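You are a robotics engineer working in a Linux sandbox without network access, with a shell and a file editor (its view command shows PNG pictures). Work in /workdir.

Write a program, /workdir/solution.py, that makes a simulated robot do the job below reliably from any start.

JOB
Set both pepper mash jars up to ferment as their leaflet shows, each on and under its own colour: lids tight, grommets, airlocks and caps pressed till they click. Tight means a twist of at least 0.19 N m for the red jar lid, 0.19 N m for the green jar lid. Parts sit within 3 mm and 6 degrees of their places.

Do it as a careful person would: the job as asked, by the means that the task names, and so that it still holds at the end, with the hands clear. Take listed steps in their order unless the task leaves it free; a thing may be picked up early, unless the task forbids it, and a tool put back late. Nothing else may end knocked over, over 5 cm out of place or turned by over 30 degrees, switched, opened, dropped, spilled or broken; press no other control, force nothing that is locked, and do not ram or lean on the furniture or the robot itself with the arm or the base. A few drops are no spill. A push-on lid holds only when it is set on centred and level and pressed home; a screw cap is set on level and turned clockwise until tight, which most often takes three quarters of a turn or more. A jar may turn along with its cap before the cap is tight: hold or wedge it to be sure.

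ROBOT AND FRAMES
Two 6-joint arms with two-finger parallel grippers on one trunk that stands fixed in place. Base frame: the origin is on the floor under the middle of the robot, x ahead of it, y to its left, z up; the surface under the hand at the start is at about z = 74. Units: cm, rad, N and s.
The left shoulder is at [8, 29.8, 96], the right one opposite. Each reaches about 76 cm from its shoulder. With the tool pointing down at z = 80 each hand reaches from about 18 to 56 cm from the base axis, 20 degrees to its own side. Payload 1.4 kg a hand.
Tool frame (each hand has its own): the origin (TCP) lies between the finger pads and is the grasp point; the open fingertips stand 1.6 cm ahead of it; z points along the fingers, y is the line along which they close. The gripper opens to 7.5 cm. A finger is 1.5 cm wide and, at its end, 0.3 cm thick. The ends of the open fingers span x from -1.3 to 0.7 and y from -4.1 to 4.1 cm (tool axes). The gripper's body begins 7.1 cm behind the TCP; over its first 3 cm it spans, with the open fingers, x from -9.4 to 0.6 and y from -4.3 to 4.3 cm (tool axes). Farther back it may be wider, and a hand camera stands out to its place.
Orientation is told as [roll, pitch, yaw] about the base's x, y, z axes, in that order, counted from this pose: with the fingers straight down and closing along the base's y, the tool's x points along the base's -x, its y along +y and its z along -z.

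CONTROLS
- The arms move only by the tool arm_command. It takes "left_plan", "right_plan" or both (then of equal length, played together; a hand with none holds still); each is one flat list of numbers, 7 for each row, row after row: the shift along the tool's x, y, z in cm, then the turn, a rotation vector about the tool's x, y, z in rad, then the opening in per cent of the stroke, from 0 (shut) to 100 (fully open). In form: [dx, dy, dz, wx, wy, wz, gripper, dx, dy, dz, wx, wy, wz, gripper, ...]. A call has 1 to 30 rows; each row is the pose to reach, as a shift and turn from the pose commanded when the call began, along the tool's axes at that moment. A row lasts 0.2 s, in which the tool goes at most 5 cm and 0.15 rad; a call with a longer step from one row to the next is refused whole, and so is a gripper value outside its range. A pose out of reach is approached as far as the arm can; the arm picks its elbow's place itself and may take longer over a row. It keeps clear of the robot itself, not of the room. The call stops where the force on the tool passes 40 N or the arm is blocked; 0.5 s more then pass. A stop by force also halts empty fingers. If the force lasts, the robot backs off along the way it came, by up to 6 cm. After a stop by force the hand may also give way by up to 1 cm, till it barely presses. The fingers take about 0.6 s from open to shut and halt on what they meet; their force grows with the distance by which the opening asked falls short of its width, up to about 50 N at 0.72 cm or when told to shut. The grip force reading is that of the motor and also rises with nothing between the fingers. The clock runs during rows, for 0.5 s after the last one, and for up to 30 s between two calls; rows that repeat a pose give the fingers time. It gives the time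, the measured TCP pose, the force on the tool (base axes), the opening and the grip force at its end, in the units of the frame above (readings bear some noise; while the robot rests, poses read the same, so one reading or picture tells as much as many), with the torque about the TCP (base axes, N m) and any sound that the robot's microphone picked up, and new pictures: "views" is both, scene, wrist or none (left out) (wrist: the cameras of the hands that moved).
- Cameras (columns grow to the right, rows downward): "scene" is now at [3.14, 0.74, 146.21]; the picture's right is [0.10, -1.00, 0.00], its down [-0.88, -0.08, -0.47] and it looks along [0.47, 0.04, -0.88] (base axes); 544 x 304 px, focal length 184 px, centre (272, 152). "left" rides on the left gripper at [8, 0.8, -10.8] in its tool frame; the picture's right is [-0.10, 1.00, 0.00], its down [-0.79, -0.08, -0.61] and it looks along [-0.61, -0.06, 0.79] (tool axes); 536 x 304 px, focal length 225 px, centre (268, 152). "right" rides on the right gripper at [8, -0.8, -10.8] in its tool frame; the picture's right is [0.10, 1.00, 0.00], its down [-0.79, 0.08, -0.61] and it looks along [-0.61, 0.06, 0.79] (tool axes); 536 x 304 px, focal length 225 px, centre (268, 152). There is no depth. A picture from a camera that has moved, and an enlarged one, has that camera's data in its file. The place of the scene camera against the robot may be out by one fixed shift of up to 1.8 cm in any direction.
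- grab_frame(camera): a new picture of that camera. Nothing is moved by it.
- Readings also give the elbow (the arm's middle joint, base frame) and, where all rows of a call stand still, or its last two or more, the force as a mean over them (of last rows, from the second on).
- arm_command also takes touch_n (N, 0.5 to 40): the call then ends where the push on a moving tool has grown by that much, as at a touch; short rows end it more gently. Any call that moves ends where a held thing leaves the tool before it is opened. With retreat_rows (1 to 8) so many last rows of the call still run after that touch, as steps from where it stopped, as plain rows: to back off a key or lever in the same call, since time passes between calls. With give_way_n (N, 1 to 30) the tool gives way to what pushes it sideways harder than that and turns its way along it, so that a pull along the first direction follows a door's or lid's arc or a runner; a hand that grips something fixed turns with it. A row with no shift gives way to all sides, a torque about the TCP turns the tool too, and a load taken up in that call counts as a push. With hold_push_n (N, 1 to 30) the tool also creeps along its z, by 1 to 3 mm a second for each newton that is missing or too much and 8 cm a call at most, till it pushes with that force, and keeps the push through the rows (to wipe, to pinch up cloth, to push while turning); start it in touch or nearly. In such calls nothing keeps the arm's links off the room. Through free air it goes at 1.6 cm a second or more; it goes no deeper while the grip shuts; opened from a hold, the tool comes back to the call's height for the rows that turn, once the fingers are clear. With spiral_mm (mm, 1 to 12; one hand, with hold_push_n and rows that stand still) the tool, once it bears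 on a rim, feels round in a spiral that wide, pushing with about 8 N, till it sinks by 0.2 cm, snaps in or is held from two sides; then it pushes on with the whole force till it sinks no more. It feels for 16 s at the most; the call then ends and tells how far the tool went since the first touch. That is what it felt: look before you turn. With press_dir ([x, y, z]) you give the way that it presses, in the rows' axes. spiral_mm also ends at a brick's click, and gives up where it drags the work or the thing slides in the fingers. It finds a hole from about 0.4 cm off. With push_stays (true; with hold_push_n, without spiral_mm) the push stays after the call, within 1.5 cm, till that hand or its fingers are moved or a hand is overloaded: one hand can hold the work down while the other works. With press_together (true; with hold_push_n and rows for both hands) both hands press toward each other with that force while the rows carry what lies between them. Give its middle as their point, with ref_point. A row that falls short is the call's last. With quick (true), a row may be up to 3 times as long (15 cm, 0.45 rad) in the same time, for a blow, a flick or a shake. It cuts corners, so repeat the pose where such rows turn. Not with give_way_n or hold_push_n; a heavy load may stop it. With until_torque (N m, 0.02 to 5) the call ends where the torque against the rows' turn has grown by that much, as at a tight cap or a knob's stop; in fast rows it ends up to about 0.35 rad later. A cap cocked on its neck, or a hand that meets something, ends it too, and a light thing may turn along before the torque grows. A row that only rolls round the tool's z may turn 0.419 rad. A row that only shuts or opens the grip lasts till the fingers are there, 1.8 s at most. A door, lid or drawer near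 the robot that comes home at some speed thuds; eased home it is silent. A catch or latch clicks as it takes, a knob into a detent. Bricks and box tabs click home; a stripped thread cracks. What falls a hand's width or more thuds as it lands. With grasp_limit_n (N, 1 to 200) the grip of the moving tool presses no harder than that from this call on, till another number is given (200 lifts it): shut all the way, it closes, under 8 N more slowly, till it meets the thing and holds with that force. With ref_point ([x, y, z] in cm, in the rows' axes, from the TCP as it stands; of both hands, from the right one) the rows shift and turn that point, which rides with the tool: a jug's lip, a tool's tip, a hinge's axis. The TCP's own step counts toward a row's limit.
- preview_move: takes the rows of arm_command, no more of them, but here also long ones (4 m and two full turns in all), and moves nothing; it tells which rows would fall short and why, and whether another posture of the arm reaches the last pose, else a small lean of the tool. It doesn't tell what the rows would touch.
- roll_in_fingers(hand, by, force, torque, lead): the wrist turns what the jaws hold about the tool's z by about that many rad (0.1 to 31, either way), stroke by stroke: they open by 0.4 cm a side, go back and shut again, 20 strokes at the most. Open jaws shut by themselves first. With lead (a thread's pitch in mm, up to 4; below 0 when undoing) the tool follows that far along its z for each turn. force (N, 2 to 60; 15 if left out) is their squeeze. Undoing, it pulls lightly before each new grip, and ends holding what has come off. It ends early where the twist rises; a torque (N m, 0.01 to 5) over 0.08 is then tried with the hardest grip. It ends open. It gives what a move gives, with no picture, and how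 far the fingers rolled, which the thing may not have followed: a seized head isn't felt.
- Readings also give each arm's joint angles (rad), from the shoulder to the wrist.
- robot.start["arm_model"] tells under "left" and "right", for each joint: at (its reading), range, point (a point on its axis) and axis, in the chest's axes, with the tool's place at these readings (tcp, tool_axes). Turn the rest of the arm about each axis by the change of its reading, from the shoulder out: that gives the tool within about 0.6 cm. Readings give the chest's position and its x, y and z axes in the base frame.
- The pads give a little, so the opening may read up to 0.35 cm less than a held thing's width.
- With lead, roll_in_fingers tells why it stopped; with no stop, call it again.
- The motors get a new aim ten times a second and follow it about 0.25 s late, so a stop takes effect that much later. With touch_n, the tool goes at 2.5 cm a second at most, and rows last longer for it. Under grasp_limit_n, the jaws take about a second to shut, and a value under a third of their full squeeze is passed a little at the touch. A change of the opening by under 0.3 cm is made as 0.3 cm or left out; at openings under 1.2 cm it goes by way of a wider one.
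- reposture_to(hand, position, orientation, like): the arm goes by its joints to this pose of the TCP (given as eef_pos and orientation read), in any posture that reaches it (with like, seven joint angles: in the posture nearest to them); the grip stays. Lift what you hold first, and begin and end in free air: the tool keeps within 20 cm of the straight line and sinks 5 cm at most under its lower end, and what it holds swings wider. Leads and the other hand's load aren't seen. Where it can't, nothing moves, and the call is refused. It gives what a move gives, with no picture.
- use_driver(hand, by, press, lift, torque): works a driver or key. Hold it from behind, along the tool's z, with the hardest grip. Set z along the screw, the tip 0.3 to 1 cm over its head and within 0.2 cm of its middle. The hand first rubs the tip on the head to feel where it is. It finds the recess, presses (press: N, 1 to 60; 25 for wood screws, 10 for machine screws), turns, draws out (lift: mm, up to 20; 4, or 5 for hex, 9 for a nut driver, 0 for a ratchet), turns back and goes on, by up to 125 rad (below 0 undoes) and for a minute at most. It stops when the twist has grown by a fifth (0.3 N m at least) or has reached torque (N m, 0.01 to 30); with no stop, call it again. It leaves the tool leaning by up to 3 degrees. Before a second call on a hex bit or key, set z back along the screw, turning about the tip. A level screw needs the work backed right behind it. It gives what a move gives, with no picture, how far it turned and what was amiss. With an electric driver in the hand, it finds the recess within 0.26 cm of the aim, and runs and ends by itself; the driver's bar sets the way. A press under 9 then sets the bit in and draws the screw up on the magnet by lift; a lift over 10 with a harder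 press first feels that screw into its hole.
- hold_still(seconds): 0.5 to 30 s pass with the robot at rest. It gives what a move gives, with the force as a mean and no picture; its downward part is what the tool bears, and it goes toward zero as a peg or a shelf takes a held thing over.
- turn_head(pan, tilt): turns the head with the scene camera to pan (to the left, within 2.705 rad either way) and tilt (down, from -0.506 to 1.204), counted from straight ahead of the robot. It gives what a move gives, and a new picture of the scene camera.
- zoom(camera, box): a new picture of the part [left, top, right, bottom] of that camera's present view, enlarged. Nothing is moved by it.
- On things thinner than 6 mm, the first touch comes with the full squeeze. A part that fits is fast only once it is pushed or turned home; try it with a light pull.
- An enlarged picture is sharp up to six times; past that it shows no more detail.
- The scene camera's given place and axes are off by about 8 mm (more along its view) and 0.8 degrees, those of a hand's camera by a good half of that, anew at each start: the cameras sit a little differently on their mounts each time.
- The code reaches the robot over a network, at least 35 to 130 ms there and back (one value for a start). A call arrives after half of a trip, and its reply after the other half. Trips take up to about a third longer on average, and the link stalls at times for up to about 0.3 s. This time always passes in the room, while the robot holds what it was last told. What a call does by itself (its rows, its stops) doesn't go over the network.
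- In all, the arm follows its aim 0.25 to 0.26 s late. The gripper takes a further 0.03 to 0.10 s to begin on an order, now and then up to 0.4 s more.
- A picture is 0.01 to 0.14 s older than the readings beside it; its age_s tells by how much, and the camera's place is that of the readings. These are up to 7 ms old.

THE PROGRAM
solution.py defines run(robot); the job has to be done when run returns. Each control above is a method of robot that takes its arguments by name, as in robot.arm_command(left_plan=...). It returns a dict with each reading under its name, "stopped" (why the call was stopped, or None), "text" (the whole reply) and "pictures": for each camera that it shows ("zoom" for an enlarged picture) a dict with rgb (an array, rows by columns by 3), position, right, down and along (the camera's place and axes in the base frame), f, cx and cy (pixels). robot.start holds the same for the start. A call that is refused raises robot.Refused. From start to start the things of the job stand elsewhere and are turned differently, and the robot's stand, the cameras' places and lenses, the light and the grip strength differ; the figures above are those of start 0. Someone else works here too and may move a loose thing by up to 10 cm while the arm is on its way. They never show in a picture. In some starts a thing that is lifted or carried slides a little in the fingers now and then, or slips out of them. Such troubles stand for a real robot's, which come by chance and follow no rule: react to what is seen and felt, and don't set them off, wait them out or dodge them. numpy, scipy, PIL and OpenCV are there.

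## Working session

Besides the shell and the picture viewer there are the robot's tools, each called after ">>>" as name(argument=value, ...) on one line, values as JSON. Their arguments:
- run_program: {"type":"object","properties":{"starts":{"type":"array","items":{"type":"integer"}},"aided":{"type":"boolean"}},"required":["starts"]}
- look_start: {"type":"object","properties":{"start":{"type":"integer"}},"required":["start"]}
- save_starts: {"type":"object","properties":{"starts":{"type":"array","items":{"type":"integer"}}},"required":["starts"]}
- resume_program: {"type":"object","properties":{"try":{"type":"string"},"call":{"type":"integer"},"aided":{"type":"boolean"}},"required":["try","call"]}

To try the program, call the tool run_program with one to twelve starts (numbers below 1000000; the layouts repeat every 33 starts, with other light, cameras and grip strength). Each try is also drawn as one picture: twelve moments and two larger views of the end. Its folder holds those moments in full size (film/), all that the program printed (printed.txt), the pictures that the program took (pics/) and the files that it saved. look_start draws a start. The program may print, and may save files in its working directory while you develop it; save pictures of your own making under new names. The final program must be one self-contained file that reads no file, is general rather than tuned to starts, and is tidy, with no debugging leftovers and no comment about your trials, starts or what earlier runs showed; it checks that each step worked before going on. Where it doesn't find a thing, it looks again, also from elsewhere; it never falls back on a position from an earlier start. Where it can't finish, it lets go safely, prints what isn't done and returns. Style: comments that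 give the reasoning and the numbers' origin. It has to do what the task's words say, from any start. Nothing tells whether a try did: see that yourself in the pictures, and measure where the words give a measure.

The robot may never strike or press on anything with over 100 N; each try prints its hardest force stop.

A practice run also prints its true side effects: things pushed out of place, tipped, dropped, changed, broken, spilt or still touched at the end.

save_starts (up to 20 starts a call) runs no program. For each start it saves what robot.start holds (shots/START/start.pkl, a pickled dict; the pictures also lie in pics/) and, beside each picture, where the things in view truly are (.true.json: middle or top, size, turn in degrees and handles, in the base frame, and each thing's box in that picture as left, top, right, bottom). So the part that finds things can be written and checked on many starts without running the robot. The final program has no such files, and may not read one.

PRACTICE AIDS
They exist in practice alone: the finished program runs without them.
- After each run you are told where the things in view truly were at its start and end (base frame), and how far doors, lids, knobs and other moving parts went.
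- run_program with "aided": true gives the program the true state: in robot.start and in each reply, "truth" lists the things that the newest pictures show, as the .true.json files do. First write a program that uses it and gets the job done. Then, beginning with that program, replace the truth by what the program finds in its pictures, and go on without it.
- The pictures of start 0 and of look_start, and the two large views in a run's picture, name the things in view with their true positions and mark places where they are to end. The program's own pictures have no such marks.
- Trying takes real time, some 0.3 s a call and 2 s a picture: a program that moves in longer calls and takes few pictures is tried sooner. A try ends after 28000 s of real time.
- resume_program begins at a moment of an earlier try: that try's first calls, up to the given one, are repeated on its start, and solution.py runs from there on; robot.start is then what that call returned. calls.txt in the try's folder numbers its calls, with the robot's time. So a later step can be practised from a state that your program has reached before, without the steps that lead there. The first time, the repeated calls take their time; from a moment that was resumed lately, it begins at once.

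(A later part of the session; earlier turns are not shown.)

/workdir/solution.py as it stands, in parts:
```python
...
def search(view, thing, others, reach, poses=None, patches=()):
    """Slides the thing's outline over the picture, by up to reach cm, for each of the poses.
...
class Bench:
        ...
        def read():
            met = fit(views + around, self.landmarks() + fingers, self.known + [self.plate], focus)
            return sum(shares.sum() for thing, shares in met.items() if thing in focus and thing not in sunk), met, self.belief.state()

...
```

View /workdir/tmp/a.png

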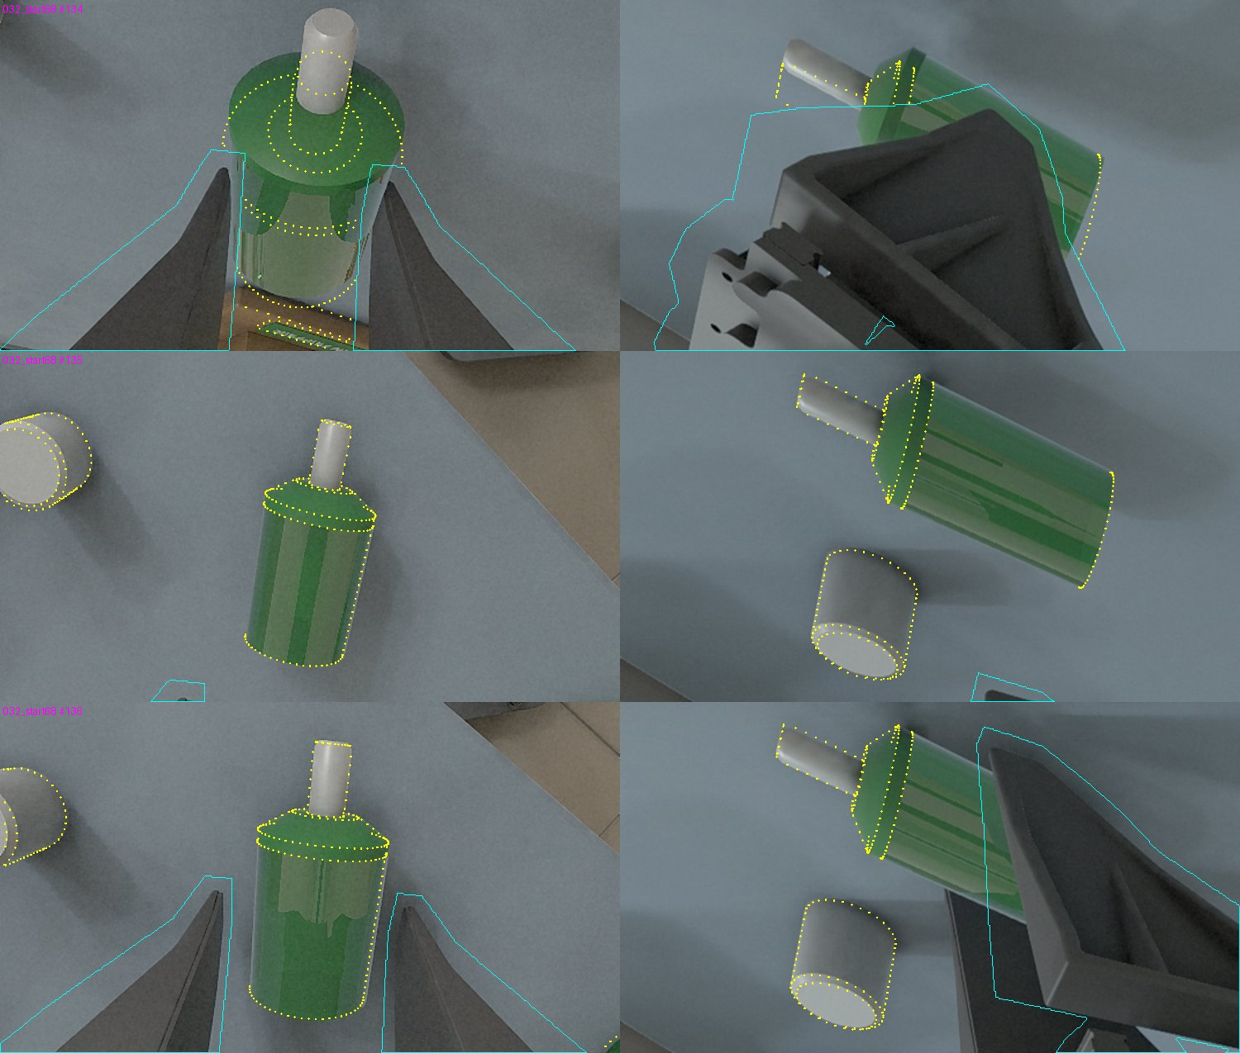

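```bash
cd /workdir && cat src/b_kin.py src/f_survey.py
```

```text
# ---------------------------------------------------------------------------
# Rigid poses and the arm's kinematics (cm, rad; poses are 4 x 4 matrices)
# ---------------------------------------------------------------------------

SIDE = {"left": 1, "right": -1}
TOOL_DOWN = np.diag([-1.0, 1.0, -1.0])  # the tool's axes at orientation [0, 0, 0]
UP = np.array([0.0, 0.0, 1.0])

# Link lengths and joint ranges, from robot.start["arm_model"]. The third of the
# seven joints that are read is a dummy and is left out everywhere.
YAW_AXIS = np.array([6.0, 30.0, 96.0])
SHOULDER_OUT, UPPER_ARM, FOREARM, ELBOW_STRAIGHT = 2.0, 26.41, 25.22, 0.24
WRIST_LINK, HAND_LENGTH, HAND_CRANK = 7.40, 16.63, 4.40
JOINT_LOW = np.array([-2.58, -1.53, ELBOW_STRAIGHT, -1.536, 0.035, -2.06])
JOINT_HIGH = np.array([3.01, 2.05, 3.05, 1.536, 3.10, 2.06])


def turn(axis, angle):
    """Rotation matrices about x, y or z (axis 0, 1, 2); angle may be an array."""
    angle = np.asarray(angle, float)
    i, j = (axis + 1) % 3, (axis + 2) % 3
    R = np.zeros(angle.shape + (3, 3))
    R[..., axis, axis] = 1.0
    R[..., i, i] = R[..., j, j] = np.cos(angle)
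    R[..., j, i] = np.sin(angle)
    R[..., i, j] = -np.sin(angle)
    return R


def frame(R=np.eye(3), p=(0.0, 0.0, 0.0)):
    R, p = np.asarray(R, float), np.asarray(p, float)
    M = np.zeros(np.broadcast_shapes(R.shape[:-2], p.shape[:-1]) + (4, 4))
    M[..., :3, :3], M[..., :3, 3], M[..., 3, 3] = R, p, 1.0
    return M


def shift(x=0.0, y=0.0, z=0.0):
    return frame(p=(x, y, z))


def inverse(M):
    Rt = np.swapaxes(M[..., :3, :3], -1, -2)
    return frame(Rt, -(Rt @ M[..., :3, 3:])[..., 0])


def carry(M, points):
    """Points given in the frame M, in M's parent frame."""
    return np.asarray(points, float) @ np.swapaxes(M[..., :3, :3], -1, -2) + (
        M[..., None, :3, 3] if M.ndim > 2 else M[:3, 3])


def rotvec(R):
    return Rotation.from_matrix(R).as_rotvec()


def rotmat(vector):
    return Rotation.from_rotvec(vector).as_matrix()


def unit(v):
    return v / np.maximum(np.linalg.norm(v, axis=-1, keepdims=True), 1e-9)


def wrap(angle, period=2 * np.pi):
    return (angle + period / 2) % period - period / 2


def tool_pose(point, heading=0.0, lean=0.0):
    """The fingers point down and, by lean, towards the heading; they close level."""
    return frame(turn(2, heading) @ turn(1, -np.asarray(lean, float)) @ TOOL_DOWN, point)


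def between(A, B, share):
    """Poses on the straight way from A to B."""
    share = np.asarray(share, float)[:, None]
    return frame(A[:3, :3] @ rotmat(share * rotvec(A[:3, :3].T @ B[:3, :3])),
                 A[:3, 3] + share * (B[:3, 3] - A[:3, 3]))


def links(q, side):
    """Frames of upper arm, forearm, wrist link, roll motor and tool at joint angles q."""
    q = np.asarray(q, float)
    yaw = turn(2, -side * q[..., 0])
    upper = yaw @ turn(1, q[..., 1])
    fore = yaw @ turn(1, q[..., 1] + q[..., 2] - ELBOW_STRAIGHT)
    wrist = yaw @ turn(1, q[..., 1] + q[..., 2] + q[..., 3])
    motor = wrist @ turn(0, -side * (q[..., 4] - np.pi / 2))
    tool = motor @ turn(2, -side * q[..., 5])
    p0 = YAW_AXIS * [1, side, 1] + SHOULDER_OUT * yaw[..., 0]
    p1 = p0 + UPPER_ARM * upper[..., 2]
    p2 = p1 + FOREARM * fore[..., 2]
    p3 = p2 + WRIST_LINK * wrist[..., 2]
    p4 = p3 + HAND_CRANK * tool[..., 0] + HAND_LENGTH * tool[..., 2]
    return [frame(*f) for f in ((upper, p0), (fore, p1), (wrist, p2), (motor, p3), (tool, p4))]


def forward(q, side):
    return links(q, side)[-1]


def solve(M, side):
    """Joint angles (elbow up) for tool poses M, and how far they keep from their limits.

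    The margin is in rad; below zero the pose is out of reach.
    """
    R = M[..., :3, :3]
    v = M[..., :3, 3] - HAND_CRANK * R[..., 0] - HAND_LENGTH * R[..., 2] - YAW_AXIS * [1, side, 1]
    azimuth = np.arctan2(v[..., 1], v[..., 0])
    R = turn(2, -azimuth) @ R
    pitch = np.arctan2(R[..., 0, 2], R[..., 2, 2])
    pitch = wrap(pitch - 2.4) + 2.4
    sideways = -np.arcsin(np.clip(R[..., 1, 2], -1, 1))
    roll = np.arctan2(R[..., 1, 0], R[..., 1, 1])
    out = np.hypot(v[..., 0], v[..., 1]) - SHOULDER_OUT - WRIST_LINK * np.sin(pitch)
    rise = v[..., 2] - WRIST_LINK * np.cos(pitch)
    cosine = (out ** 2 + rise ** 2 - UPPER_ARM ** 2 - FOREARM ** 2) / (2 * UPPER_ARM * FOREARM)
    bend = np.arccos(np.clip(cosine, -1, 1))
    shoulder = np.arctan2(out, rise) - np.arctan2(FOREARM * np.sin(bend), UPPER_ARM + FOREARM * np.cos(bend))
    elbow = bend + ELBOW_STRAIGHT
    q = np.stack([-side * azimuth, shoulder, elbow, pitch - shoulder - elbow,
                  np.pi / 2 - side * sideways, -side * roll], -1)
    margin = np.minimum(q - JOINT_LOW, JOINT_HIGH - q).min(-1)
    return q, np.where(cosine > 1, 1 - cosine, margin)


def jacobian(q, side):
    """Columns: the shift at the base's origin and the turn that each joint gives the tool."""
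    upper, fore, wrist, motor, _ = links(q, side)
    axes = np.stack([np.broadcast_to(-side * UP, upper[..., :3, 1].shape), upper[..., :3, 1], fore[..., :3, 1],
                     wrist[..., :3, 1], -side * wrist[..., :3, 0], -side * motor[..., :3, 2]], -2)
    points = np.stack([np.broadcast_to(YAW_AXIS * [1, side, 1], upper[..., :3, 3].shape)]
                      + [link[..., :3, 3] for link in (upper, fore, wrist, motor, motor)], -2)
    return np.swapaxes(np.concatenate([np.cross(points, axes), axes], -1), -1, -2)


def torques(q, side, point, force):
    """Joint torques (N m) with which the tool exerts a force at one of its points."""
    place = (forward(q, side) @ np.r_[point, 1.0])[..., :3]
    wrench = np.concatenate([np.broadcast_to(force, place.shape), np.cross(place, force)], -1)
    return (wrench[..., None, :] @ jacobian(q, side))[..., 0, :] / 100


# ---------------------------------------------------------------------------
# Finding the table and the things on it
# ---------------------------------------------------------------------------

# Tints as log(red / green) and log(blue / green) less those of the bare table, which takes out
# the light and the camera's cast, and how far a pixel may differ. Measured in scene pictures.
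TINTS = {
    "leaflet": (0.13, -0.13, 0.07), "stand": (0.42, -0.5, 0.15), "rack": (0.38, -0.5, 0.13),
    "weight": (-0.01, -0.11, 0.05), "bell": (0.1, -0.08, 0.05), "stem": (0.12, -0.09, 0.05),
    "red jar": (0.56, -0.13, 0.24), "green jar": (-0.05, -0.42, 0.2),
    "red airlock": (0.9, -0.21, 0.35), "green airlock": (-0.38, -0.52, 0.27),
    "red": (1.25, -0.22, 0.25), "green": (-0.64, -0.72, 0.18),
}
# Where a thing shows a tint that isn't simply that of its core: the main tint comes first.
# The labels tell the stand's ends apart, and the white stem those of an airlock.
PATCHES = {
    "jar": [(None, block(0, 0, 2.0, 2.0, 1.0, 5.2))],
    "airlock": [(None, block(0, 0, 0.8, 0.8, 2.8, 6.2)), ("stem", block(0, 0, 0.1, 0.1, 0.3, 1.1))],
    "stand": [(None, block(0, POCKET_Y, 10.5, 3.0, 1.0, 1.0)), ("red", block(-POCKET_X, -4.8, 3.2, 0.1, 1.0, 1.0)),
              ("green", block(POCKET_X, -4.8, 3.2, 0.1, 1.0, 1.0))],
}
FOUND = 0.3  # the least score of a search that knew nothing of the thing's place


def stitch(tiles):
    """One picture from enlarged parts of one view."""
    cx, cy = max(tile["cx"] for tile in tiles), max(tile["cy"] for tile in tiles)
    corners = np.rint([(cy - tile["cy"], cx - tile["cx"]) for tile in tiles]).astype(int)
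    height, width = tiles[0]["rgb"].shape[:2]
    rgb = np.zeros((*(corners.max(0) + (height, width)), 3), np.uint8)
    for (top, left), tile in zip(corners, tiles):
        rgb[top:top + height, left:left + width] = tile["rgb"]
    return dict(tiles[0], rgb=rgb, cx=cx, cy=cy)


def level_grid(low, high, step):
    return np.stack(np.meshgrid(np.arange(low[0], high[0], step), np.arange(low[1], high[1], step),
                                [TABLE_Z], indexing="ij"), -1)[:, :, 0]


def tints(view, low, high):
    """Each pixel's tint against the table, which fills most of the rectangle."""
    logs = np.log(view.smooth + 4)
    tint = logs[..., [0, 2]] - logs[..., [1, 1]]
    pixels = view.project(level_grid(low, high, 0.5))
    shown = view.inside(pixels) & (view.sample(pixels, view.covered) == 0)
    return tint - np.median(view.sample(pixels, tint)[shown], 0) if shown.any() else tint


def likeness(view, tint, name):
    """How well each pixel suits one of the TINTS, from 0 to 1."""
    *wanted, tolerance = TINTS[name]
    return np.exp(-0.5 * ((tint - np.float32(wanted)) ** 2).sum(-1) / tolerance ** 2) * (view.covered == 0)


def table_extent(view):
    """The low and the high corner of the table top, which is bluer than the walls and the floor.

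    A rim of the table's size finds it to 2 cm, and then each edge is found by itself.
    """
    step, band = 0.25, 12
    grid = level_grid((5, -55), (115, 75), step)
    beyond_plate = np.maximum(grid, (18, -99, 0))  # the robot's own plate is blue too
    tint = view.sample(view.project(beyond_plate), tints(view, (40, -15), (60, 35)))
    top = np.clip(tint[..., 1] - tint[..., 0], -0.2, 0)
    size = np.rint(np.divide(TABLE_SIZE, step)).astype(int)
    rim = np.pad(np.pad(np.zeros(size - 2 * band, np.float32), band, constant_values=1), band, constant_values=-1)
    score = cv2.matchTemplate(top, rim - rim.mean(), cv2.TM_CCORR)
    low = np.array(np.unravel_index(np.argmax(score), score.shape)) + band
    corners = np.array([low, low + size])
    for axis in (0, 1):
        strip = np.moveaxis(top, axis, 0)[:, low[1 - axis]:low[1 - axis] + size[1 - axis]]
        rise = np.gradient(cv2.GaussianBlur(strip, (0, 0), 1.5).mean(1))
        for corner, sign in zip(corners, (1, -1)):
            corner[axis] += np.argmax(sign * rise[corner[axis] - band:corner[axis] + band]) - band
    return grid[tuple(corners.T)][:, :2]


def silhouette(view, thing, grow=0):
    mask = np.zeros((view.height, view.width), np.uint8)
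    if view.depth(thing.middle) > thing.shape.size:
        pixels = np.clip(view.project(carry(thing.pose, thing.shape.skin())), -20000, 20000)
        cv2.fillConvexPoly(mask, cv2.convexHull(pixels.astype(np.int32)), 1)
    return cv2.dilate(mask, np.ones((2 * grow + 1, 2 * grow + 1))) > 0


def resting_poses(kind):
    """The ways in which a thing stands or lies at the start, its middle over the origin."""
    shape = SHAPES[kind]
    yaws = {"stand": np.arange(0, 360, 3), "rack": np.arange(0, 90, 10), "jar": np.arange(0, 90, 7.5),
            "airlock": np.arange(0, 360, 10)}.get(kind, [0])
    tilt = np.pi / 2 * (kind == "airlock")
    poses = frame(turn(2, np.radians(yaws)) @ turn(1, tilt))
    poses[:, :3, 3] = -poses[:, :3, :3] @ shape.middle
    poses[:, 2, 3] = TABLE_Z - (shape.skin() @ poses[0, 2, :3]).min()
    return poses


def find_leaflet(view, tint, extent):
    """It has the tint of the walls, so it is told by the two corners of its foot."""
    grid = level_grid(extent[0] + 2, extent[1] - 2, 0.25)
    white = (view.sample(view.project(grid), likeness(view, tint, "leaflet")) > 0.3).astype(np.uint8)
    _, labels, sizes, _ = cv2.connectedComponentsWithStats(cv2.morphologyEx(white, cv2.MORPH_OPEN, np.ones((4, 4))))
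    if len(sizes) < 2:
        return None
    sheet = labels == 1 + np.argmax(sizes[1:, cv2.CC_STAT_AREA])
    a, b = (grid[sheet][np.argmin(grid[sheet] @ (1, s * 0.5, 0))] for s in (1, -1))
    columns = np.flatnonzero((grid[0, :, 1] > a[1] + 1) & (grid[0, :, 1] < b[1] - 1) & sheet.any(0))
    if len(columns) < 100:
        return None
    # Things that stand before the foot hide pieces of it.
    foot = grid[np.argmax(sheet[:, columns], 0), columns, :2].astype(np.float32)
    dx, dy, x, y = cv2.fitLine(foot, cv2.DIST_WELSCH, 0.3, 0.01, 0.01).ravel()
    middle = (a[1] + b[1]) / 2
    return frame(turn(2, -np.arctan(dx / dy)) @ turn(1, LEAFLET_LEAN), (x + (middle - y) * dx / dy, middle, TABLE_Z))


def seeds(patches, grid, thing):
    """Places for the thing's middle, from a map of how well the table's colours suit it."""
    radius, long = 0.45 * thing.shape.size / 0.25, int(5 * thing.shape.size / 0.25) | 1
    blurred = cv2.GaussianBlur(patches, (0, 0), radius)
    # Strips of wall along the table's edges run on, while the patch of a thing ends.
    peaks = blurred - np.maximum(*(cv2.morphologyEx(blurred, cv2.MORPH_OPEN, np.ones(size)) for size in ((1, long), (long, 1))))
    for _ in range(2 if thing.kind == "stand" else 12):
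        row, column = np.unravel_index(np.argmax(peaks), peaks.shape)
        if peaks[row, column] > 0.05:
            cv2.circle(peaks, (int(column), int(row)), int(2.5 * radius), 0, -1)
            yield grid[row, column, :2]


def locate(view, tint, extent, thing, known, poses):
    """Looks all over the table for the thing. Gives the score and the pose of the best find."""
    core = thing.pivot + 0.5 * (np.array([thing.shape.low, thing.shape.high]) - thing.pivot)
    own = thing.name if thing.name in TINTS else thing.colour
    patches = [(likeness(view, tint, name or own), lattice(*box), 0.5 if name else 0.0)
               for name, box in PATCHES.get(thing.kind, [(None, core)])]
    free, others = patches[0][0].copy(), [other for other in known if not other.rides_on(thing)]
    for other in others:
        free[silhouette(view, other, 2)] *= 0.5 if other.kind == "jar" and thing.kind != "airlock" else 0.0
    height = carry(poses[0], thing.pivot)[2]
    grid = level_grid(extent[0] - 1, extent[1] + 1, 0.25)
    grid[..., 2] = height
    pixels = view.project(grid)
    best, start = (0.0, None), thing.local
    for seed in seeds(view.sample(pixels, free) * view.inside(pixels) * (view.depth(grid) > 3), grid, thing):
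        for reach in (min(0.9 * thing.shape.size, 7.0), 1.5):  # once more, as the perspective has changed
            thing.pose = shift(*seed) @ poses[0]
            score, pose, slide = search(view, thing, known, reach, shift(*seed) @ poses, patches)
            seed = view.on_plane(view.project(carry(pose, thing.pivot)) + slide, height)[:2]
            thing.pose = shift(*seed - carry(pose, thing.pivot)[:2]) @ pose
            if score < 0.5 * max(best[0], FOUND):
                break
        # The few edges of a thing that is mostly hidden are easily met by chance.
        shown, whole = (len(visible_edges(view, thing, hiding, 0.2)[0]) for hiding in (known, []))
        score *= min(shown / (0.8 * whole + 1), 1.0)
        points = carry(thing.pose, lattice(*core))
        on_table = (extent[0] < seed).all() and (seed < extent[1] + 0.5).all()
        if score > best[0] and on_table and all(other.shape.distance(carry(inverse(other.pose), points)).min() > 0 for other in others):
            best = (score, thing.pose)
    thing.local = start
    return best
```

```bash
cd /workdir && cat src/e_vision.py
```

```text
# ---------------------------------------------------------------------------
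# Fitting known shapes to pictures by their edges
# ---------------------------------------------------------------------------

PINCH = np.array([0.15, 0.0, 1.15])  # the point of the tool that goes on a part's axis
SLIDE = np.r_[0.15, 0.04, 0.15, np.radians([1.5, 5, 1.5])]  # doubt of a carried part, along the tool's axes


def camera_pose(picture):
    axes = np.c_[picture["right"], picture["down"], picture["along"]]
    return frame(Rotation.from_matrix(axes).as_matrix(), picture["position"])


class View:
    """A picture and its camera, whose pose is the filter's and not the one that is told."""

    def __init__(self, picture, camera, covers=()):
        self.rgb, self.camera, self.f = picture["rgb"], camera, float(picture["f"])
        self.centre = np.array([picture["cx"], picture["cy"]]) - 0.5  # of pixel middles
        self.height, self.width = self.rgb.shape[:2]
        self.smooth = cv2.GaussianBlur(self.rgb.astype(np.float32), (0, 0), 0.8)
        self.covered = np.zeros((self.height, self.width), np.uint8)  # by the robot itself
        for corners in covers:
            pixels = np.clip(self.project(corners), -20000, 20000).astype(np.int32)
            cv2.fillConvexPoly(self.covered, cv2.convexHull(pixels), 1)

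    @property
    def eye(self):
        return self.camera.pose[:3, 3]

    def project(self, points):
        local = carry(inverse(self.camera.pose), points)
        return self.centre + self.f * local[..., :2] / np.maximum(local[..., 2:], 0.5)

    def depth(self, points):
        pose = self.camera.pose
        return (np.asarray(points) - pose[:3, 3]) @ pose[:3, 2]

    def scale(self, thing):
        """Pixels to a cm at the thing."""
        return self.f / max(self.depth(thing.middle), 3.0)

    def inside(self, pixels, border=2):
        return ((pixels > border) & (pixels < (self.width - 1 - border, self.height - 1 - border))).all(-1)

    def sample(self, pixels, image=None):
        pixels = np.asarray(pixels, np.float32)
        return cv2.remap(self.smooth if image is None else image, pixels[..., 0], pixels[..., 1],
                         cv2.INTER_LINEAR, borderMode=cv2.BORDER_REPLICATE)

    def on_plane(self, pixels, height):
        """Where the rays of the pixels meet a level plane."""
        pixels = np.asarray(pixels, float)
        rays = np.concatenate([(pixels - self.centre) / self.f, np.ones(pixels.shape[:-1] + (1,))], -1)
        rays = rays @ self.camera.pose[:3, :3].T
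        return self.eye + rays * (height - self.eye[2]) / np.minimum(rays[..., 2:], -1e-3)


def outline(shape, eye, step):
    """Points on the shape's edges about step apart, and their tangents; all in its own frame."""
    points, tangents = [], []
    lines = list(shape.lines)
    for radius, z in shape.rings:
        count = int(np.clip(2 * np.pi * radius / step, 10, 90))
        a = np.arange(count) * 2 * np.pi / count
        points.append(np.c_[radius * np.cos(a), radius * np.sin(a), np.full(count, z)])
        tangents.append(np.c_[-np.sin(a), np.cos(a), np.zeros(count)])
    for (r0, z0), (r1, z1), (x, y) in shape.cones:
        away, radius = np.hypot(eye[0] - x, eye[1] - y), r0 + (r1 - r0) * (eye[2] - z0) / (z1 - z0)
        if away > 1.2 * abs(radius):
            for a in np.arctan2(eye[1] - y, eye[0] - x) + np.array([-1, 1]) * np.arccos(radius / away):
                lines.append(np.array([(x + r * np.cos(a), y + r * np.sin(a), z) for r, z in ((r0, z0), (r1, z1))]))
    for a, b in lines:
        count = int(np.clip(np.linalg.norm(b - a) / step, 1, 40))
        points.append(a + (b - a) * ((np.arange(count) + 0.5) / count)[:, None])
        tangents.append(np.tile(unit(b - a), (count, 1)))
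    return np.concatenate(points), np.concatenate(tangents)


def hidden(points, eye, thing):
    """Which of the points the thing hides from the eye."""
    skin = 0.03  # solids are shrunk by this, so that they don't hide their own edges
    back = inverse(thing.pose)
    p = carry(back, points)
    d = carry(back, eye) - p
    d = np.where(np.abs(d) < 1e-9, 1e-9, d)
    result = np.zeros(len(p), bool)
    drums, boxes = thing.shape.opaque
    for low, high in boxes:
        a, b = (low + skin - p) / d, (high - skin - p) / d
        result |= np.maximum(np.minimum(a, b).max(1), 0) < np.minimum(np.maximum(a, b).min(1), 1)
    flat = d[:, 0] ** 2 + d[:, 1] ** 2
    nearest = -(p[:, 0] * d[:, 0] + p[:, 1] * d[:, 1]) / flat
    miss = p[:, 0] ** 2 + p[:, 1] ** 2 - nearest ** 2 * flat
    for radius, z0, z1 in drums:
        half = np.sqrt(np.maximum((radius - skin) ** 2 - miss, 0) / flat)
        a, b = (z0 + skin - p[:, 2]) / d[:, 2], (z1 - skin - p[:, 2]) / d[:, 2]
        result |= (np.maximum(np.maximum(np.minimum(a, b), nearest - half), 0)
                   < np.minimum(np.minimum(np.maximum(a, b), nearest + half), 1))
    return result


def visible_edges(view, thing, others, step, border=2):
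    """Points on the edges of the thing that the view shows (own frame), and their tangents."""
    eye, pose, middle = view.eye, thing.pose, thing.middle
    depth = view.depth(middle)
    reach = view.f * thing.shape.size / max(depth - thing.shape.size, 1.0)
    if depth < 3 or not view.inside(view.project(middle), border - reach):
        return np.zeros((0, 3)), np.zeros((0, 3))
    local, tangents = outline(thing.shape, carry(inverse(pose), eye), step)
    points = carry(pose, local)
    pixels = view.project(points)
    keep = view.inside(pixels, border) & (view.depth(points) > 2) & ~hidden(points, eye, thing)
    if "finger" not in thing.kind:
        keep &= view.sample(pixels[None], view.covered)[0] == 0
    sight = unit(middle - eye)
    for other in others:
        offset = other.middle - eye
        near = np.linalg.norm(offset - (offset @ sight) * sight) < other.shape.size + thing.shape.size
        if other is not thing and near:
            keep &= ~hidden(points, eye, other)
    return local[keep], tangents[keep]


def across(view, pose, local, tangents):
    """Edge points in the base frame, their pixels, and the edges' unit normals in the picture."""
    points = carry(pose, local)
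    pixels = view.project(points)
    along = unit(view.project(carry(pose, local + 0.01 * tangents)) - pixels)
    return points, pixels, np.c_[-along[:, 1], along[:, 0]]


def contrast(step, level):
    """Strength of a colour step. A change of hue counts more than one of brightness,
    which shadows make as well; dividing by the level evens out the light."""
    bright = (step * unit(level + 4.0)).sum(-1)
    hue = np.maximum((step ** 2).sum(-1) - bright ** 2, 0)
    return np.sqrt(bright ** 2 + 6.0 * hue) / (np.linalg.norm(level, axis=-1) + 25.0)


def find_edges(view, pixels, normals, window):
    """For each point the offset of the best edge within about window pixels, and a weight."""
    stride = max(0.5, window / 8)
    reach = int(np.ceil(1.5 * window / stride))
    offsets = np.arange(-reach - 1, reach + 2) * stride
    line = pixels[:, None] + offsets[:, None] * normals[:, None]
    sideways = 1.5 * max(stride, 1.0) * np.c_[normals[:, 1], -normals[:, 0]][:, None]
    colours = sum(view.sample(line + s * sideways) for s in (-1, 0, 1)) / 3
    strength = contrast((colours[:, 2:] - colours[:, :-2]) / min(stride, 1.0),
                        (colours[:, 2:] + colours[:, :-2]) / 2)
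    offsets, before, here, after = offsets[2:-2], strength[:, :-2], strength[:, 1:-1], strength[:, 2:]
    peaks = np.where((here >= before) & (here > after), here, 0)
    best = np.argmax(np.sqrt(peaks) * np.exp(-0.5 * (offsets / window) ** 2), 1)
    rows = np.arange(len(best))
    a, b, c, peak = before[rows, best], here[rows, best], after[rows, best], peaks[rows, best]
    found = offsets[best] + stride * np.clip(0.5 * (a - c) / np.minimum(a - 2 * b + c, -1e-9), -1, 1)
    return found, peak ** 2 / (peak ** 2 + 0.06 ** 2)  # grain alone gives about 0.02


def edge_field(view, grid, shrink):
    """For a grid of pixels, shrink apart: (cos 2a, sin 2a) of each edge normal a, 0 off edges."""
    taps = [(0, 0)] if shrink < 1.3 else 0.4 * shrink * np.array([(-1, -1), (-1, 1), (1, -1), (1, 1)])
    image = sum(view.sample(grid + tap) for tap in taps) / len(taps)
    dx, dy = (cv2.Sobel(image, cv2.CV_32F, *order, scale=0.25) for order in ((1, 0), (0, 1)))
    xx, yy, diagonal = (contrast(step, image) ** 2 for step in (dx, dy, dx + dy))
    field = np.dstack([xx - yy, diagonal - xx - yy]) / (xx + yy + 0.06 ** 2)[..., None]
    return cv2.GaussianBlur((field * view.inside(grid, 0)[..., None]).astype(np.float32), (0, 0), 0.8)


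def search(view, thing, others, reach, poses=None, patches=()):
    """Slides the thing's outline over the picture, by up to reach cm, for each of the poses.

    Gives the best share of matching edges, its pose and its shift in pixels. A patch is a map
    of how well the pixels suit one of the thing's colours, the points that have this colour,
    and the share of the score that is left if they don't show it.
    """
    start, per_cm = thing.local, view.scale(thing)
    best = (0.0, thing.pose, np.zeros(2))
    shrink = max(1.0, per_cm * thing.shape.size / 70, per_cm / 11)
    slide = int(np.ceil(reach * per_cm / shrink))
    templates = []
    for pose in [thing.pose] if poses is None else poses:
        thing.pose = pose
        local, tangents = visible_edges(view, thing, others, 2.5 * shrink / per_cm)
        if len(local) >= 10:
            templates.append((pose,) + across(view, pose, local, tangents)[1:])
    thing.local = start
    if not templates:
        return best
    everywhere = np.concatenate([pixels for _, pixels, _ in templates])
    middle = (everywhere.min(0) + everywhere.max(0)) / 2
    half = int(np.abs(everywhere - middle).max() / shrink) + 1
    grid = middle + shrink * np.stack(np.meshgrid(*[np.arange(-half - slide, half + slide + 1)] * 2), -1)
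    field = edge_field(view, grid, shrink)
    patches = [(view.sample(grid, likeness), points, rest) for likeness, points, rest in patches]
    far = np.hypot(*np.meshgrid(*[np.arange(-slide, slide + 1)] * 2)) / slide
    for pose, pixels, normals in templates:
        columns, rows = np.rint((pixels - middle) / shrink).astype(int).T + half
        stamp = np.zeros((2 * half + 1, 2 * half + 1, 2), np.float32)
        doubled = np.c_[normals[:, 0] ** 2 - normals[:, 1] ** 2, 2 * normals[:, 0] * normals[:, 1]]
        np.add.at(stamp, (rows, columns), doubled / len(pixels))
        score = cv2.matchTemplate(field, stamp, cv2.TM_CCORR) - 0.05 * far ** 2
        for likeness, points, rest in patches:
            spots = np.clip(np.rint((view.project(carry(pose, points)) - middle) / shrink).astype(int) + half, 0, 2 * half)
            fill = sum(likeness[y:y + len(score), x:x + len(score)] for x, y in spots) / len(spots)
            score *= np.minimum(rest + fill / 0.35, 1)
        row, column = np.unravel_index(np.argmax(score), score.shape)
        if score[row, column] > best[0]:
            best = (float(score[row, column]), pose, shrink * (np.array([column, row]) - slide))
    return best


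def edge_slopes(view, thing, points, normals):
    """How many pixels edge points move along their normals for a step of the filter's state."""
    pose = view.camera.pose
    local = carry(inverse(pose), points)
    depth = local[:, 2:]
    pull = view.f / depth * np.c_[normals, -(normals * local[:, :2]).sum(1, keepdims=True) / depth] @ pose[:3, :3].T
    return np.c_[pull, np.cross(points, pull)] @ (thing.slopes() - view.camera.slopes())


def best_views(views, thing, scenery):
    """Of each camera the picture that shows the thing best, with the edges that it shows."""
    for camera in dict.fromkeys(view.camera for view in views):
        own = [view for view in views if view.camera is camera]
        view = max(own, key=lambda view: len(visible_edges(view, thing, scenery, 0.3)[0]) * view.f ** 0.4)
        local, tangents = visible_edges(view, thing, scenery, max(0.12, 4.0 / view.scale(thing)))
        if len(local) >= 10 and view.scale(thing) * thing.shape.size > 6:
            yield view, local, tangents


MATCH = 0.25  # share of matching edges from which a search counts as a find; bare table gives 0.1


def fit(views, things, scenery, focus=None):
    """Corrects the belief by pictures of one moment. Things out of focus have little say.

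    Gives for each thing in view and each camera the share of its edges that were met, 0 if it isn't there.
    """
    met, sights = {}, []
    for thing in things:
        for view, local, tangents in best_views(views, thing, scenery):
            if "finger" not in thing.kind or thing.parent is view.camera.parent:
                met.setdefault(thing, {})[view.camera] = 0.0
                reach = np.clip(0.3 + 3.5 * thing.doubt(view.camera), 0.5, 4.0)
                score, _, slide = search(view, thing, scenery, reach)
                if score > MATCH:
                    sights.append((thing, view, local, tangents, across(view, thing.pose, local, tangents)[1] + slide, reach))

    def rounds():
        # First the finds of the search are brought to agree, then each edge is looked for,
        # ever more narrowly. Neighbouring points err alike, so a thing counts as 20 at most.
        for rough, width in [(True, 1.0), (True, 0.4), (True, 0.15)] + [(False, w) for w in (0.25, 0.15, 0.1, 0.06, 0.05)]:
            parts = []
            for thing, view, local, tangents, searched, reach in sights:
                per_cm = view.scale(thing)
                points, pixels, normals = across(view, thing.pose, local, tangents)
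                if rough:
                    window = 2 * max(width * reach, 0.3) * per_cm
                    found, weight, noise = ((searched - pixels) * normals).sum(1), np.ones(len(local)), 0.3 * per_cm
                else:
                    window = max(width * per_cm, 1.2)
                    found, weight = find_edges(view, pixels, normals, window)
                    noise = np.hypot(max(0.45, 0.35 * window), thing.shape.blur * per_cm)
                    met[thing][view.camera] = np.mean(weight * (np.abs(found) < max(1.0, 0.05 * per_cm)))
                say = min(1.0, 20 / len(local)) * (1.0 if focus is None or thing in focus else 0.15)
                parts.append((edge_slopes(view, thing, points, normals), found,
                              say * weight / noise ** 2, np.full(len(local), 0.6 * window)))
            yield [np.concatenate(column) for column in zip(*parts)]

    if sights:
        views[0].camera.belief.absorb(rounds())
    return {thing: np.array(list(shares.values())) for thing, shares in met.items()}


def slide_scores(view, part, slides):
    """How well the picture suits a held part after each of the slides between the pads."""
    eye, start, scores = view.eye, part.local, np.zeros(len(slides))
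    shrink = max(1.0, view.scale(part) / 8)
    grid = shrink * np.stack(np.meshgrid(np.arange(view.width / shrink), np.arange(view.height / shrink)), -1)
    shown = view.inside(grid) & (view.sample(grid, view.covered) == 0)
    field = np.dstack([edge_field(view, grid, shrink) * shown[..., None], shown]).astype(np.float32)
    for angle in np.unique(slides[:, 4]):
        part.local, rows = nudged(start, np.r_[0, 0, 0, 0, angle, 0], PINCH), slides[:, 4] == angle
        local, tangents = outline(part.shape, carry(inverse(part.pose), eye), 0.25)
        keep = ~hidden(carry(part.pose, local), eye, part)
        points, _, normals = across(view, part.pose, local[keep], tangents[keep])
        pixels = view.project(points + (slides[rows, :3] @ part.parent.pose[:3, :3].T)[:, None])
        cosine, sine, there = np.moveaxis(view.sample(pixels / shrink, field), -1, 0)
        match = cosine * (normals[:, 0] ** 2 - normals[:, 1] ** 2) + sine * 2 * normals[:, 0] * normals[:, 1]
        scores[rows] = match.sum(1) / (there.sum(1) + 0.15 * len(points))
    part.local = start
    return scores


def follow_slide(views, part):
    """A held part may slide and swing farther than fit() searches, so all such poses are tried.

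    Tells whether one is taken. By chance a wrong one scores up to twice as high as the right one.
    """
    steps, angles = np.arange(-2.55, 2.6, 0.15), np.radians(np.arange(-48, 49, 6))
    slides = np.stack(np.meshgrid(steps, [0], steps, [0], angles, [0]), -1).reshape(-1, 6)
    scores = sum(slide_scores(view, part, slides) for view in views)
    if scores.max() < 2 * scores[np.linalg.norm(slides * [1, 1, 1, 3, 3, 3], axis=1) < 0.5].max() + 0.15:
        return False
    part.put(part.parent, part.parent.pose @ nudged(part.local, slides[np.argmax(scores)], PINCH), 1.5 * SLIDE)
    return True
```

```bash
cd /workdir && cat > final.sh <<'EOF'
#!/bin/sh
# builds the clean program
cat src/*.py | grep -v 'plan_move.last' > solution.py
EOF
sh final.sh && wc solution.py && ./py - <<'EOF'
import ast,collections,re
src=open('solution.py').read()
t=ast.parse(src)
names=collections.Counter()
for n in ast.walk(t):
    if isinstance(n,ast.Name) and isinstance(n.ctx,ast.Load): names[n.id]+=1
    if isinstance(n,ast.Attribute) and isinstance(n.ctx,ast.Load): names[n.attr]+=1
defs=[]
for n in ast.walk(t):
    if isinstance(n,(ast.FunctionDef,ast.ClassDef)): defs.append(n.name)
    if isinstance(n,ast.Name) and isinstance(n.ctx,ast.Store): defs.append(n.id)
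    if isinstance(n,ast.Attribute) and isinstance(n.ctx,ast.Store): defs.append(n.attr)
print('unused:',sorted({d for d in defs if not names[d]}))
for n in ast.walk(t):
    if isinstance(n,ast.FunctionDef):
        used={x.id for x in ast.walk(n) if isinstance(x,ast.Name) and isinstance(x.ctx,ast.Load)}
        un=[a.arg for a in n.args.args if a.arg not in used and a.arg!='self']
        st={x.id for x in ast.walk(n) if isinstance(x,ast.Name) and isinstance(x.ctx,ast.Store)}-used-{'_'}
        if un or st: print(n.name,un,st)
print('longest',max(map(len,src.splitlines())), sum(len(l)>130 for l in src.splitlines()))
print([l for l in src.splitlines() if re.search(r'\b(truth|open\(|start \d|trial|debug|runs?\b)',l)])
EOF
grep -n "print(" solution.py
```

```text
  2210  14390 113555 solution.py
unused: ['_', 'run']
longest 143 11
["    # Strips of wall along the table's edges run on, while the patch of a thing ends.", '        """A wall runs along the table\'s left and far edges, and a fridge stands at its right."""', '# The twist is read from the motors. A lid that runs free reads 0.08 to 0.2 N m, mostly friction', 'def run(robot):']
2172:            print(f"While backing off: {trouble}")
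2188:                print(f"{seat.colour} {seat.kind}: {trouble}")
2201:        print(f"Nothing is done, since the first look at the table failed: {trouble}")
2210:            print(f"Not done: the {seat.kind} of the {seat.colour} jar")
```

>>> run_program(starts=[20,21,22,23,24,25], aided=false)

```text
start 20: the program ran to its end; ended at 1292 s after 1111 calls; force stops 0; side effects: none; picture: runs/033_start20/film.png
truly, at the start (base frame, cm): jar stand middle [58.2, 7.8, 75.6], turned -99.0 degrees; red mash jar middle [48.6, 29.7, 78.6], turned -45.0 degrees; glass weight middle [43.2, -3.2, 75.1], turned 146.0 degrees; white airlock bell middle [35.0, 31.7, 75.5], turned 161.0 degrees; green mash jar middle [74.0, -25.4, 78.6], turned 177.0 degrees; glass weight middle [49.9, -16.6, 75.1], turned 102.0 degrees; white airlock bell middle [65.6, -26.6, 75.5], turned -106.0 degrees; red jar lid middle [42.0, 5.6, 74.9], turned -71.0 degrees; red grommet middle [45.2, 12.7, 74.8], turned 143.0 degrees; red airlock middle [54.7, 40.1, 75.7], turned -78.0 degrees; red airlock cap middle [37.8, 13.4, 74.8], turned -21.0 degrees; green jar lid middle [50.4, -25.2, 74.9], turned -9.0 degrees; green grommet middle [38.1, -10.3, 74.8], turned 9.0 degrees; green airlock middle [56.7, -14.3, 75.7], turned -116.0 degrees; green airlock cap middle [36.5, -17.8, 74.8], turned -64.0 degrees; airlock rack middle [59.0, 33.5, 75.2], turned -90.0 degrees
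truly, at the end (base frame, cm): jar stand middle [58.2, 7.8, 75.6], turned -99.0 degrees; red mash jar middle [59.8, 13.5, 79.8], turned -101.0 degrees; glass weight middle [59.6, 13.3, 82.1], turned 154.0 degrees; green mash jar middle [57.9, 2.0, 79.8], turned -101.0 degrees; glass weight middle [57.9, 1.9, 82.1], turned 107.0 degrees; red jar lid middle [59.8, 13.5, 83.9], turned 164.0 degrees; red grommet middle [59.8, 13.5, 85.0], turned 140.0 degrees; red airlock middle [59.8, 13.5, 87.5], turned -170.0 degrees; red airlock cap middle [59.8, 13.5, 90.7], turned -11.0 degrees; green jar lid middle [57.9, 2.0, 83.9], turned -90.0 degrees; green grommet middle [57.9, 2.0, 85.0], turned 57.0 degrees; green airlock middle [57.9, 2.0, 87.5], turned -141.0 degrees; green airlock cap middle [57.9, 2.0, 90.7], turned -41.0 degrees

start 21: the program ran to its end; ended at 1169 s after 1081 calls; force stops 0; side effects: none; picture: runs/033_start21/film.png
truly, at the start (base frame, cm): jar stand middle [50.4, 10.0, 75.6], turned -90.0 degrees; red mash jar middle [57.2, 28.6, 78.6], turned 167.0 degrees; glass weight middle [31.7, 30.4, 75.1], turned 111.0 degrees; white airlock bell middle [40.6, 0.7, 75.5], turned 28.0 degrees; green mash jar middle [65.7, -17.8, 78.6], turned -11.0 degrees; glass weight middle [39.5, 7.8, 75.1], turned -10.0 degrees; white airlock bell middle [49.9, -6.2, 75.5], turned 174.0 degrees; red jar lid middle [38.3, 42.2, 74.9], turned -139.0 degrees; red grommet middle [37.0, 22.4, 74.8], turned 152.0 degrees; red airlock middle [60.2, 6.6, 75.7], turned 21.0 degrees; red airlock cap middle [62.5, 44.6, 74.8], turned -125.0 degrees; green jar lid middle [30.9, -21.0, 74.9], turned -9.0 degrees; green grommet middle [32.9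, 9.5, 74.8], turned -52.0 degrees; green airlock middle [39.0, -12.5, 75.7], turned 42.0 degrees; green airlock cap middle [30.4, 1.5, 74.8], turned -64.0 degrees; airlock rack middle [54.0, 38.5, 75.2], turned -90.0 degrees
truly, at the end (base frame, cm): jar stand middle [50.4, 10.0, 75.6], turned -90.0 degrees; red mash jar middle [51.1, 15.8, 79.8], turned 178.0 degrees; glass weight middle [51.0, 4.2, 82.1], turned 132.0 degrees; green mash jar middle [51.0, 4.2, 79.8], turned 88.0 degrees; glass weight middle [51.1, 15.8, 82.1], turned 0.0 degrees; red jar lid middle [51.1, 15.8, 83.9], turned -13.0 degrees; red grommet middle [51.1, 15.8, 85.0], turned 162.0 degrees; red airlock middle [51.1, 15.8, 87.5], turned 170.0 degrees; red airlock cap middle [51.1, 15.8, 90.7], turned 153.0 degrees; green jar lid middle [51.0, 4.2, 83.9], turned -84.0 degrees; green grommet middle [51.0, 4.2, 85.0], turned -31.0 degrees; green airlock middle [51.0, 4.2, 87.5], turned -140.0 degrees; green airlock cap middle [51.0, 4.2, 90.7], turned -30.0 degrees
green jar: the green jar has slid in the fingers

start 22: the program ran to its end; ended at 1041 s after 997 calls; force stops 0; side effects: none; picture: runs/033_start22/film.png
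truly, at the start (base frame, cm): jar stand middle [58.5, 6.6, 75.6], turned -102.0 degrees; red mash jar middle [67.9, 35.8, 78.6], turned -72.0 degrees; glass weight middle [46.8, 28.5, 75.1], turned -14.0 degrees; white airlock bell middle [43.1, 14.4, 75.5], turned 167.0 degrees; green mash jar middle [36.8, -5.0, 78.6], turned -172.0 degrees; glass weight middle [54.6, -11.5, 75.1], turned -51.0 degrees; white airlock bell middle [52.4, -20.3, 75.5], turned 119.0 degrees; red jar lid middle [35.4, 10.5, 74.9], turned -141.0 degrees; red grommet middle [45.5, 8.1, 74.8], turned -129.0 degrees; red airlock middle [39.9, 20.5, 75.7], turned -162.0 degrees; red airlock cap middle [37.8, 31.8, 74.8], turned -71.0 degrees; green jar lid middle [42.9, -13.4, 74.9], turned -86.0 degrees; green grommet middle [36.5, 2.6, 74.8], turned 23.0 degrees; green airlock middle [45.8, -1.4, 75.7], turned -75.0 degrees; green airlock cap middle [43.3, -23.6, 74.8], turned -117.0 degrees; airlock rack middle [59.0, 33.5, 75.2], turned -90.0 degrees
truly, at the end (base frame, cm): jar stand middle [58.5, 6.6, 75.6], turned -102.0 degrees; red mash jar middle [60.3, 12.1, 79.8], turned -103.0 degrees; glass weight middle [60.1, 12.2, 82.1], turned -22.0 degrees; green mash jar middle [57.9, 0.8, 79.8], turned -104.0 degrees; glass weight middle [57.9, 0.8, 82.1], turned -53.0 degrees; white airlock bell middle [57.8, 0.7, 88.7], turned 120.0 degrees; red jar lid middle [60.3, 12.1, 83.9], turned 98.0 degrees; red grommet middle [60.3, 12.1, 85.0], turned -104.0 degrees; red airlock middle [60.3, 12.1, 87.5], turned 163.0 degrees; red airlock cap middle [60.3, 12.1, 90.8], turned -130.0 degrees; green jar lid middle [57.9, 0.8, 83.9], turned 136.0 degrees; green grommet middle [57.9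, 0.8, 85.0], turned 42.0 degrees; green airlock middle [57.9, 0.8, 87.5], turned -152.0 degrees; green airlock cap middle [57.9, 0.9, 90.8], turned -78.0 degrees
green bell: the bell is not where it should be

start 23: the program ran to its end; ended at 1098 s after 982 calls; force stops 0; side effects: none; picture: runs/033_start23/film.png
truly, at the start (base frame, cm): jar stand middle [57.2, 3.0, 75.6], turned -96.0 degrees; red mash jar middle [62.4, 23.0, 78.6], turned -89.0 degrees; glass weight middle [52.2, 38.2, 75.1], turned -96.0 degrees; white airlock bell middle [35.4, 30.6, 75.5], turned -94.0 degrees; green mash jar middle [67.0, -23.0, 78.6], turned -108.0 degrees; glass weight middle [43.9, 1.3, 75.1], turned 75.0 degrees; white airlock bell middle [44.7, -24.5, 75.5], turned 64.0 degrees; red jar lid middle [47.6, 27.7, 74.9], turned 130.0 degrees; red grommet middle [37.6, 25.8, 74.8], turned -90.0 degrees; red airlock middle [74.1, 33.1, 75.8], turned -73.0 degrees; red airlock cap middle [39.6, 36.4, 74.8], turned -97.0 degrees; green jar lid middle [36.6, -10.5, 74.9], turned -128.0 degrees; green grommet middle [44.2, 9.1, 74.8], turned -47.0 degrees; green airlock middle [36.0, -1.2, 75.7], turned 171.0 degrees; green airlock cap middle [38.5, -22.9, 74.8], turned -173.0 degrees; airlock rack middle [68.9, 34.6, 75.2], turned -99.0 degrees
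truly, at the end (base frame, cm): jar stand middle [57.2, 3.0, 75.6], turned -96.0 degrees; red mash jar middle [58.5, 8.7, 79.8], turned -99.0 degrees; glass weight middle [57.2, -2.8, 82.1], turned 172.0 degrees; green mash jar middle [57.2, -2.8, 79.8], turned -98.0 degrees; glass weight middle [58.2, 8.7, 82.1], turned 84.0 degrees; red jar lid middle [58.5, 8.7, 83.9], turned -45.0 degrees; red grommet middle [58.5, 8.7, 85.0], turned -135.0 degrees; red airlock middle [58.5, 8.7, 87.5], turned -163.0 degrees; red airlock cap middle [58.5, 8.7, 90.8], turned -166.0 degrees; green jar lid middle [57.2, -2.8, 83.9], turned 124.0 degrees; green grommet middle [57.2, -2.8, 85.0], turned -48.0 degrees; green airlock middle [57.2, -2.8, 87.5], turned 159.0 degrees; green airlock cap middle [57.2, -2.8, 90.8], turned -179.0 degrees

start 24: the program ran to its end; ended at 619 s after 531 calls; force stops 0; side effects: none; picture: runs/033_start24/film.png
truly, at the start (base frame, cm): jar stand middle [55.5, 17.6, 75.6], turned -5.0 degrees; red mash jar middle [37.6, 14.0, 78.6], turned -27.0 degrees; glass weight middle [79.5, 42.8, 75.1], turned 25.0 degrees; white airlock bell middle [35.0, 24.9, 75.5], turned 154.0 degrees; green mash jar middle [41.5, -7.3, 78.6], turned -180.0 degrees; glass weight middle [54.2, 4.7, 75.1], turned -17.0 degrees; white airlock bell middle [42.9, 5.2, 75.5], turned 86.0 degrees; red jar lid middle [58.3, 29.8, 74.9], turned 90.0 degrees; red grommet middle [39.6, 27.0, 74.8], turned -42.0 degrees; red airlock middle [49.1, 42.1, 75.7], turned 165.0 degrees; red airlock cap middle [39.8, 47.3, 74.8], turned -39.0 degrees; green jar lid middle [57.0, -3.8, 74.9], turned 75.0 degrees; green grommet middle [38.2,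 4.9, 74.8], turned -70.0 degrees; green airlock middle [67.6, -5.8, 75.7], turned 91.0 degrees; green airlock cap middle [40.9, -15.2, 74.8], turned -123.0 degrees; airlock rack middle [59.0, 43.5, 75.2], turned -90.0 degrees
truly, at the end (base frame, cm): jar stand middle [55.5, 17.5, 75.6], turned -5.0 degrees; red mash jar middle [49.8, 18.7, 79.8], turned -7.0 degrees; glass weight middle [79.5, 42.8, 75.1], turned 25.0 degrees; white airlock bell middle [35.0, 24.9, 75.5], turned 154.0 degrees; green mash jar middle [61.3, 17.7, 79.8], turned 175.0 degrees; glass weight middle [49.6, 18.8, 82.1], turned -6.0 degrees; red jar lid middle [49.8, 18.7, 83.9], turned -27.0 degrees; red grommet middle [49.8, 18.7, 85.0], turned -74.0 degrees; red airlock middle [49.8, 18.7, 87.5], turned 164.0 degrees; red airlock cap middle [49.8, 18.7, 90.8], turned -95.0 degrees; green jar lid middle [57.0, -3.8, 74.9], turned 75.0 degrees; green grommet middle [38.2, 4.9, 74.8], turned -70.0 degrees; green airlock middle [67.6, -5.8, 75.7], turned 91.0 degrees; green airlock cap middle [40.9, -15.2, 74.8], turned -123.0 degrees
green weight: the weight is out of reach
green weight: the weight is out of reach
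green weight: the weight is out of reach
green weight: the weight is out of reach
green weight: the weight is out of reach
green weight: the weight is out of reach
Not done: the weight of the green jar
Not done: the lid of the green jar
Not done: the grommet of the green jar
Not done: the airlock of the green jar
Not done: the bell of the green jar
Not done: the cap of the green jar

start 25: the program ran to its end; ended at 1270 s after 1162 calls; force stops 0; side effects: none; picture: runs/033_start25/film.png
truly, at the start (base frame, cm): jar stand middle [53.3, 13.9, 75.6], turned -92.0 degrees; red mash jar middle [72.6, 43.5, 78.6], turned -18.0 degrees; glass weight middle [39.2, 10.3, 75.1], turned 93.0 degrees; white airlock bell middle [43.7, 22.6, 75.5], turned 16.0 degrees; green mash jar middle [70.9, -13.0, 78.6], turned 46.0 degrees; glass weight middle [66.2, -2.8, 75.1], turned 142.0 degrees; white airlock bell middle [40.6, -0.5, 75.5], turned -72.0 degrees; red jar lid middle [40.5, 52.0, 74.9], turned -26.0 degrees; red grommet middle [43.9, 31.6, 74.8], turned -168.0 degrees; red airlock cap middle [64.0, 34.8, 74.8], turned -145.0 degrees; green jar lid middle [50.7, -8.3, 74.9], turned 67.0 degrees; green grommet middle [38.0, 21.5, 74.8], turned 177.0 degrees; green airlock middle [64.6, 21.1, 75.7], turned 158.0 degrees; green airlock cap middle [40.6, -9.1, 74.8], turned 167.0 degrees; airlock rack middle [59.0, 43.5, 75.2], turned -90.0 degrees; airlock rack middle [59.0, -13.5, 75.2], turned -90.0 degrees
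truly, at the end (base frame, cm): jar stand middle [53.3, 13.9, 75.6], turned -92.0 degrees; red mash jar middle [54.1, 19.6, 79.8], turned -93.0 degrees; glass weight middle [54.1, 19.7, 82.1], turned 101.0 degrees; green mash jar middle [53.7, 8.0, 79.8], turned 87.0 degrees; glass weight middle [53.5, 8.0, 82.1], turned 144.0 degrees; red jar lid middle [54.1, 19.6, 83.9], turned 104.0 degrees; red grommet middle [54.1, 19.6, 85.0], turned 178.0 degrees; red airlock middle [54.1, 19.6, 87.5], turned 136.0 degrees; red airlock cap middle [54.1, 19.6, 90.8], turned -163.0 degrees; green jar lid middle [53.7, 8.0, 83.9], turned -24.0 degrees; green grommet middle [53.7, 8.0, 85.0], turned 154.0 degrees; green airlock middle [53.7, 8.1, 87.5], turned 148.0 degrees; green airlock cap middle [53.7, 8.0, 90.8], turned -169.0 degrees
red jar: the red jar is not where it should be
green airlock: no free way for the left hand
green airlock: no free way for the left hand
green airlock: no free way for the left hand
green airlock: no free way for the left hand
```

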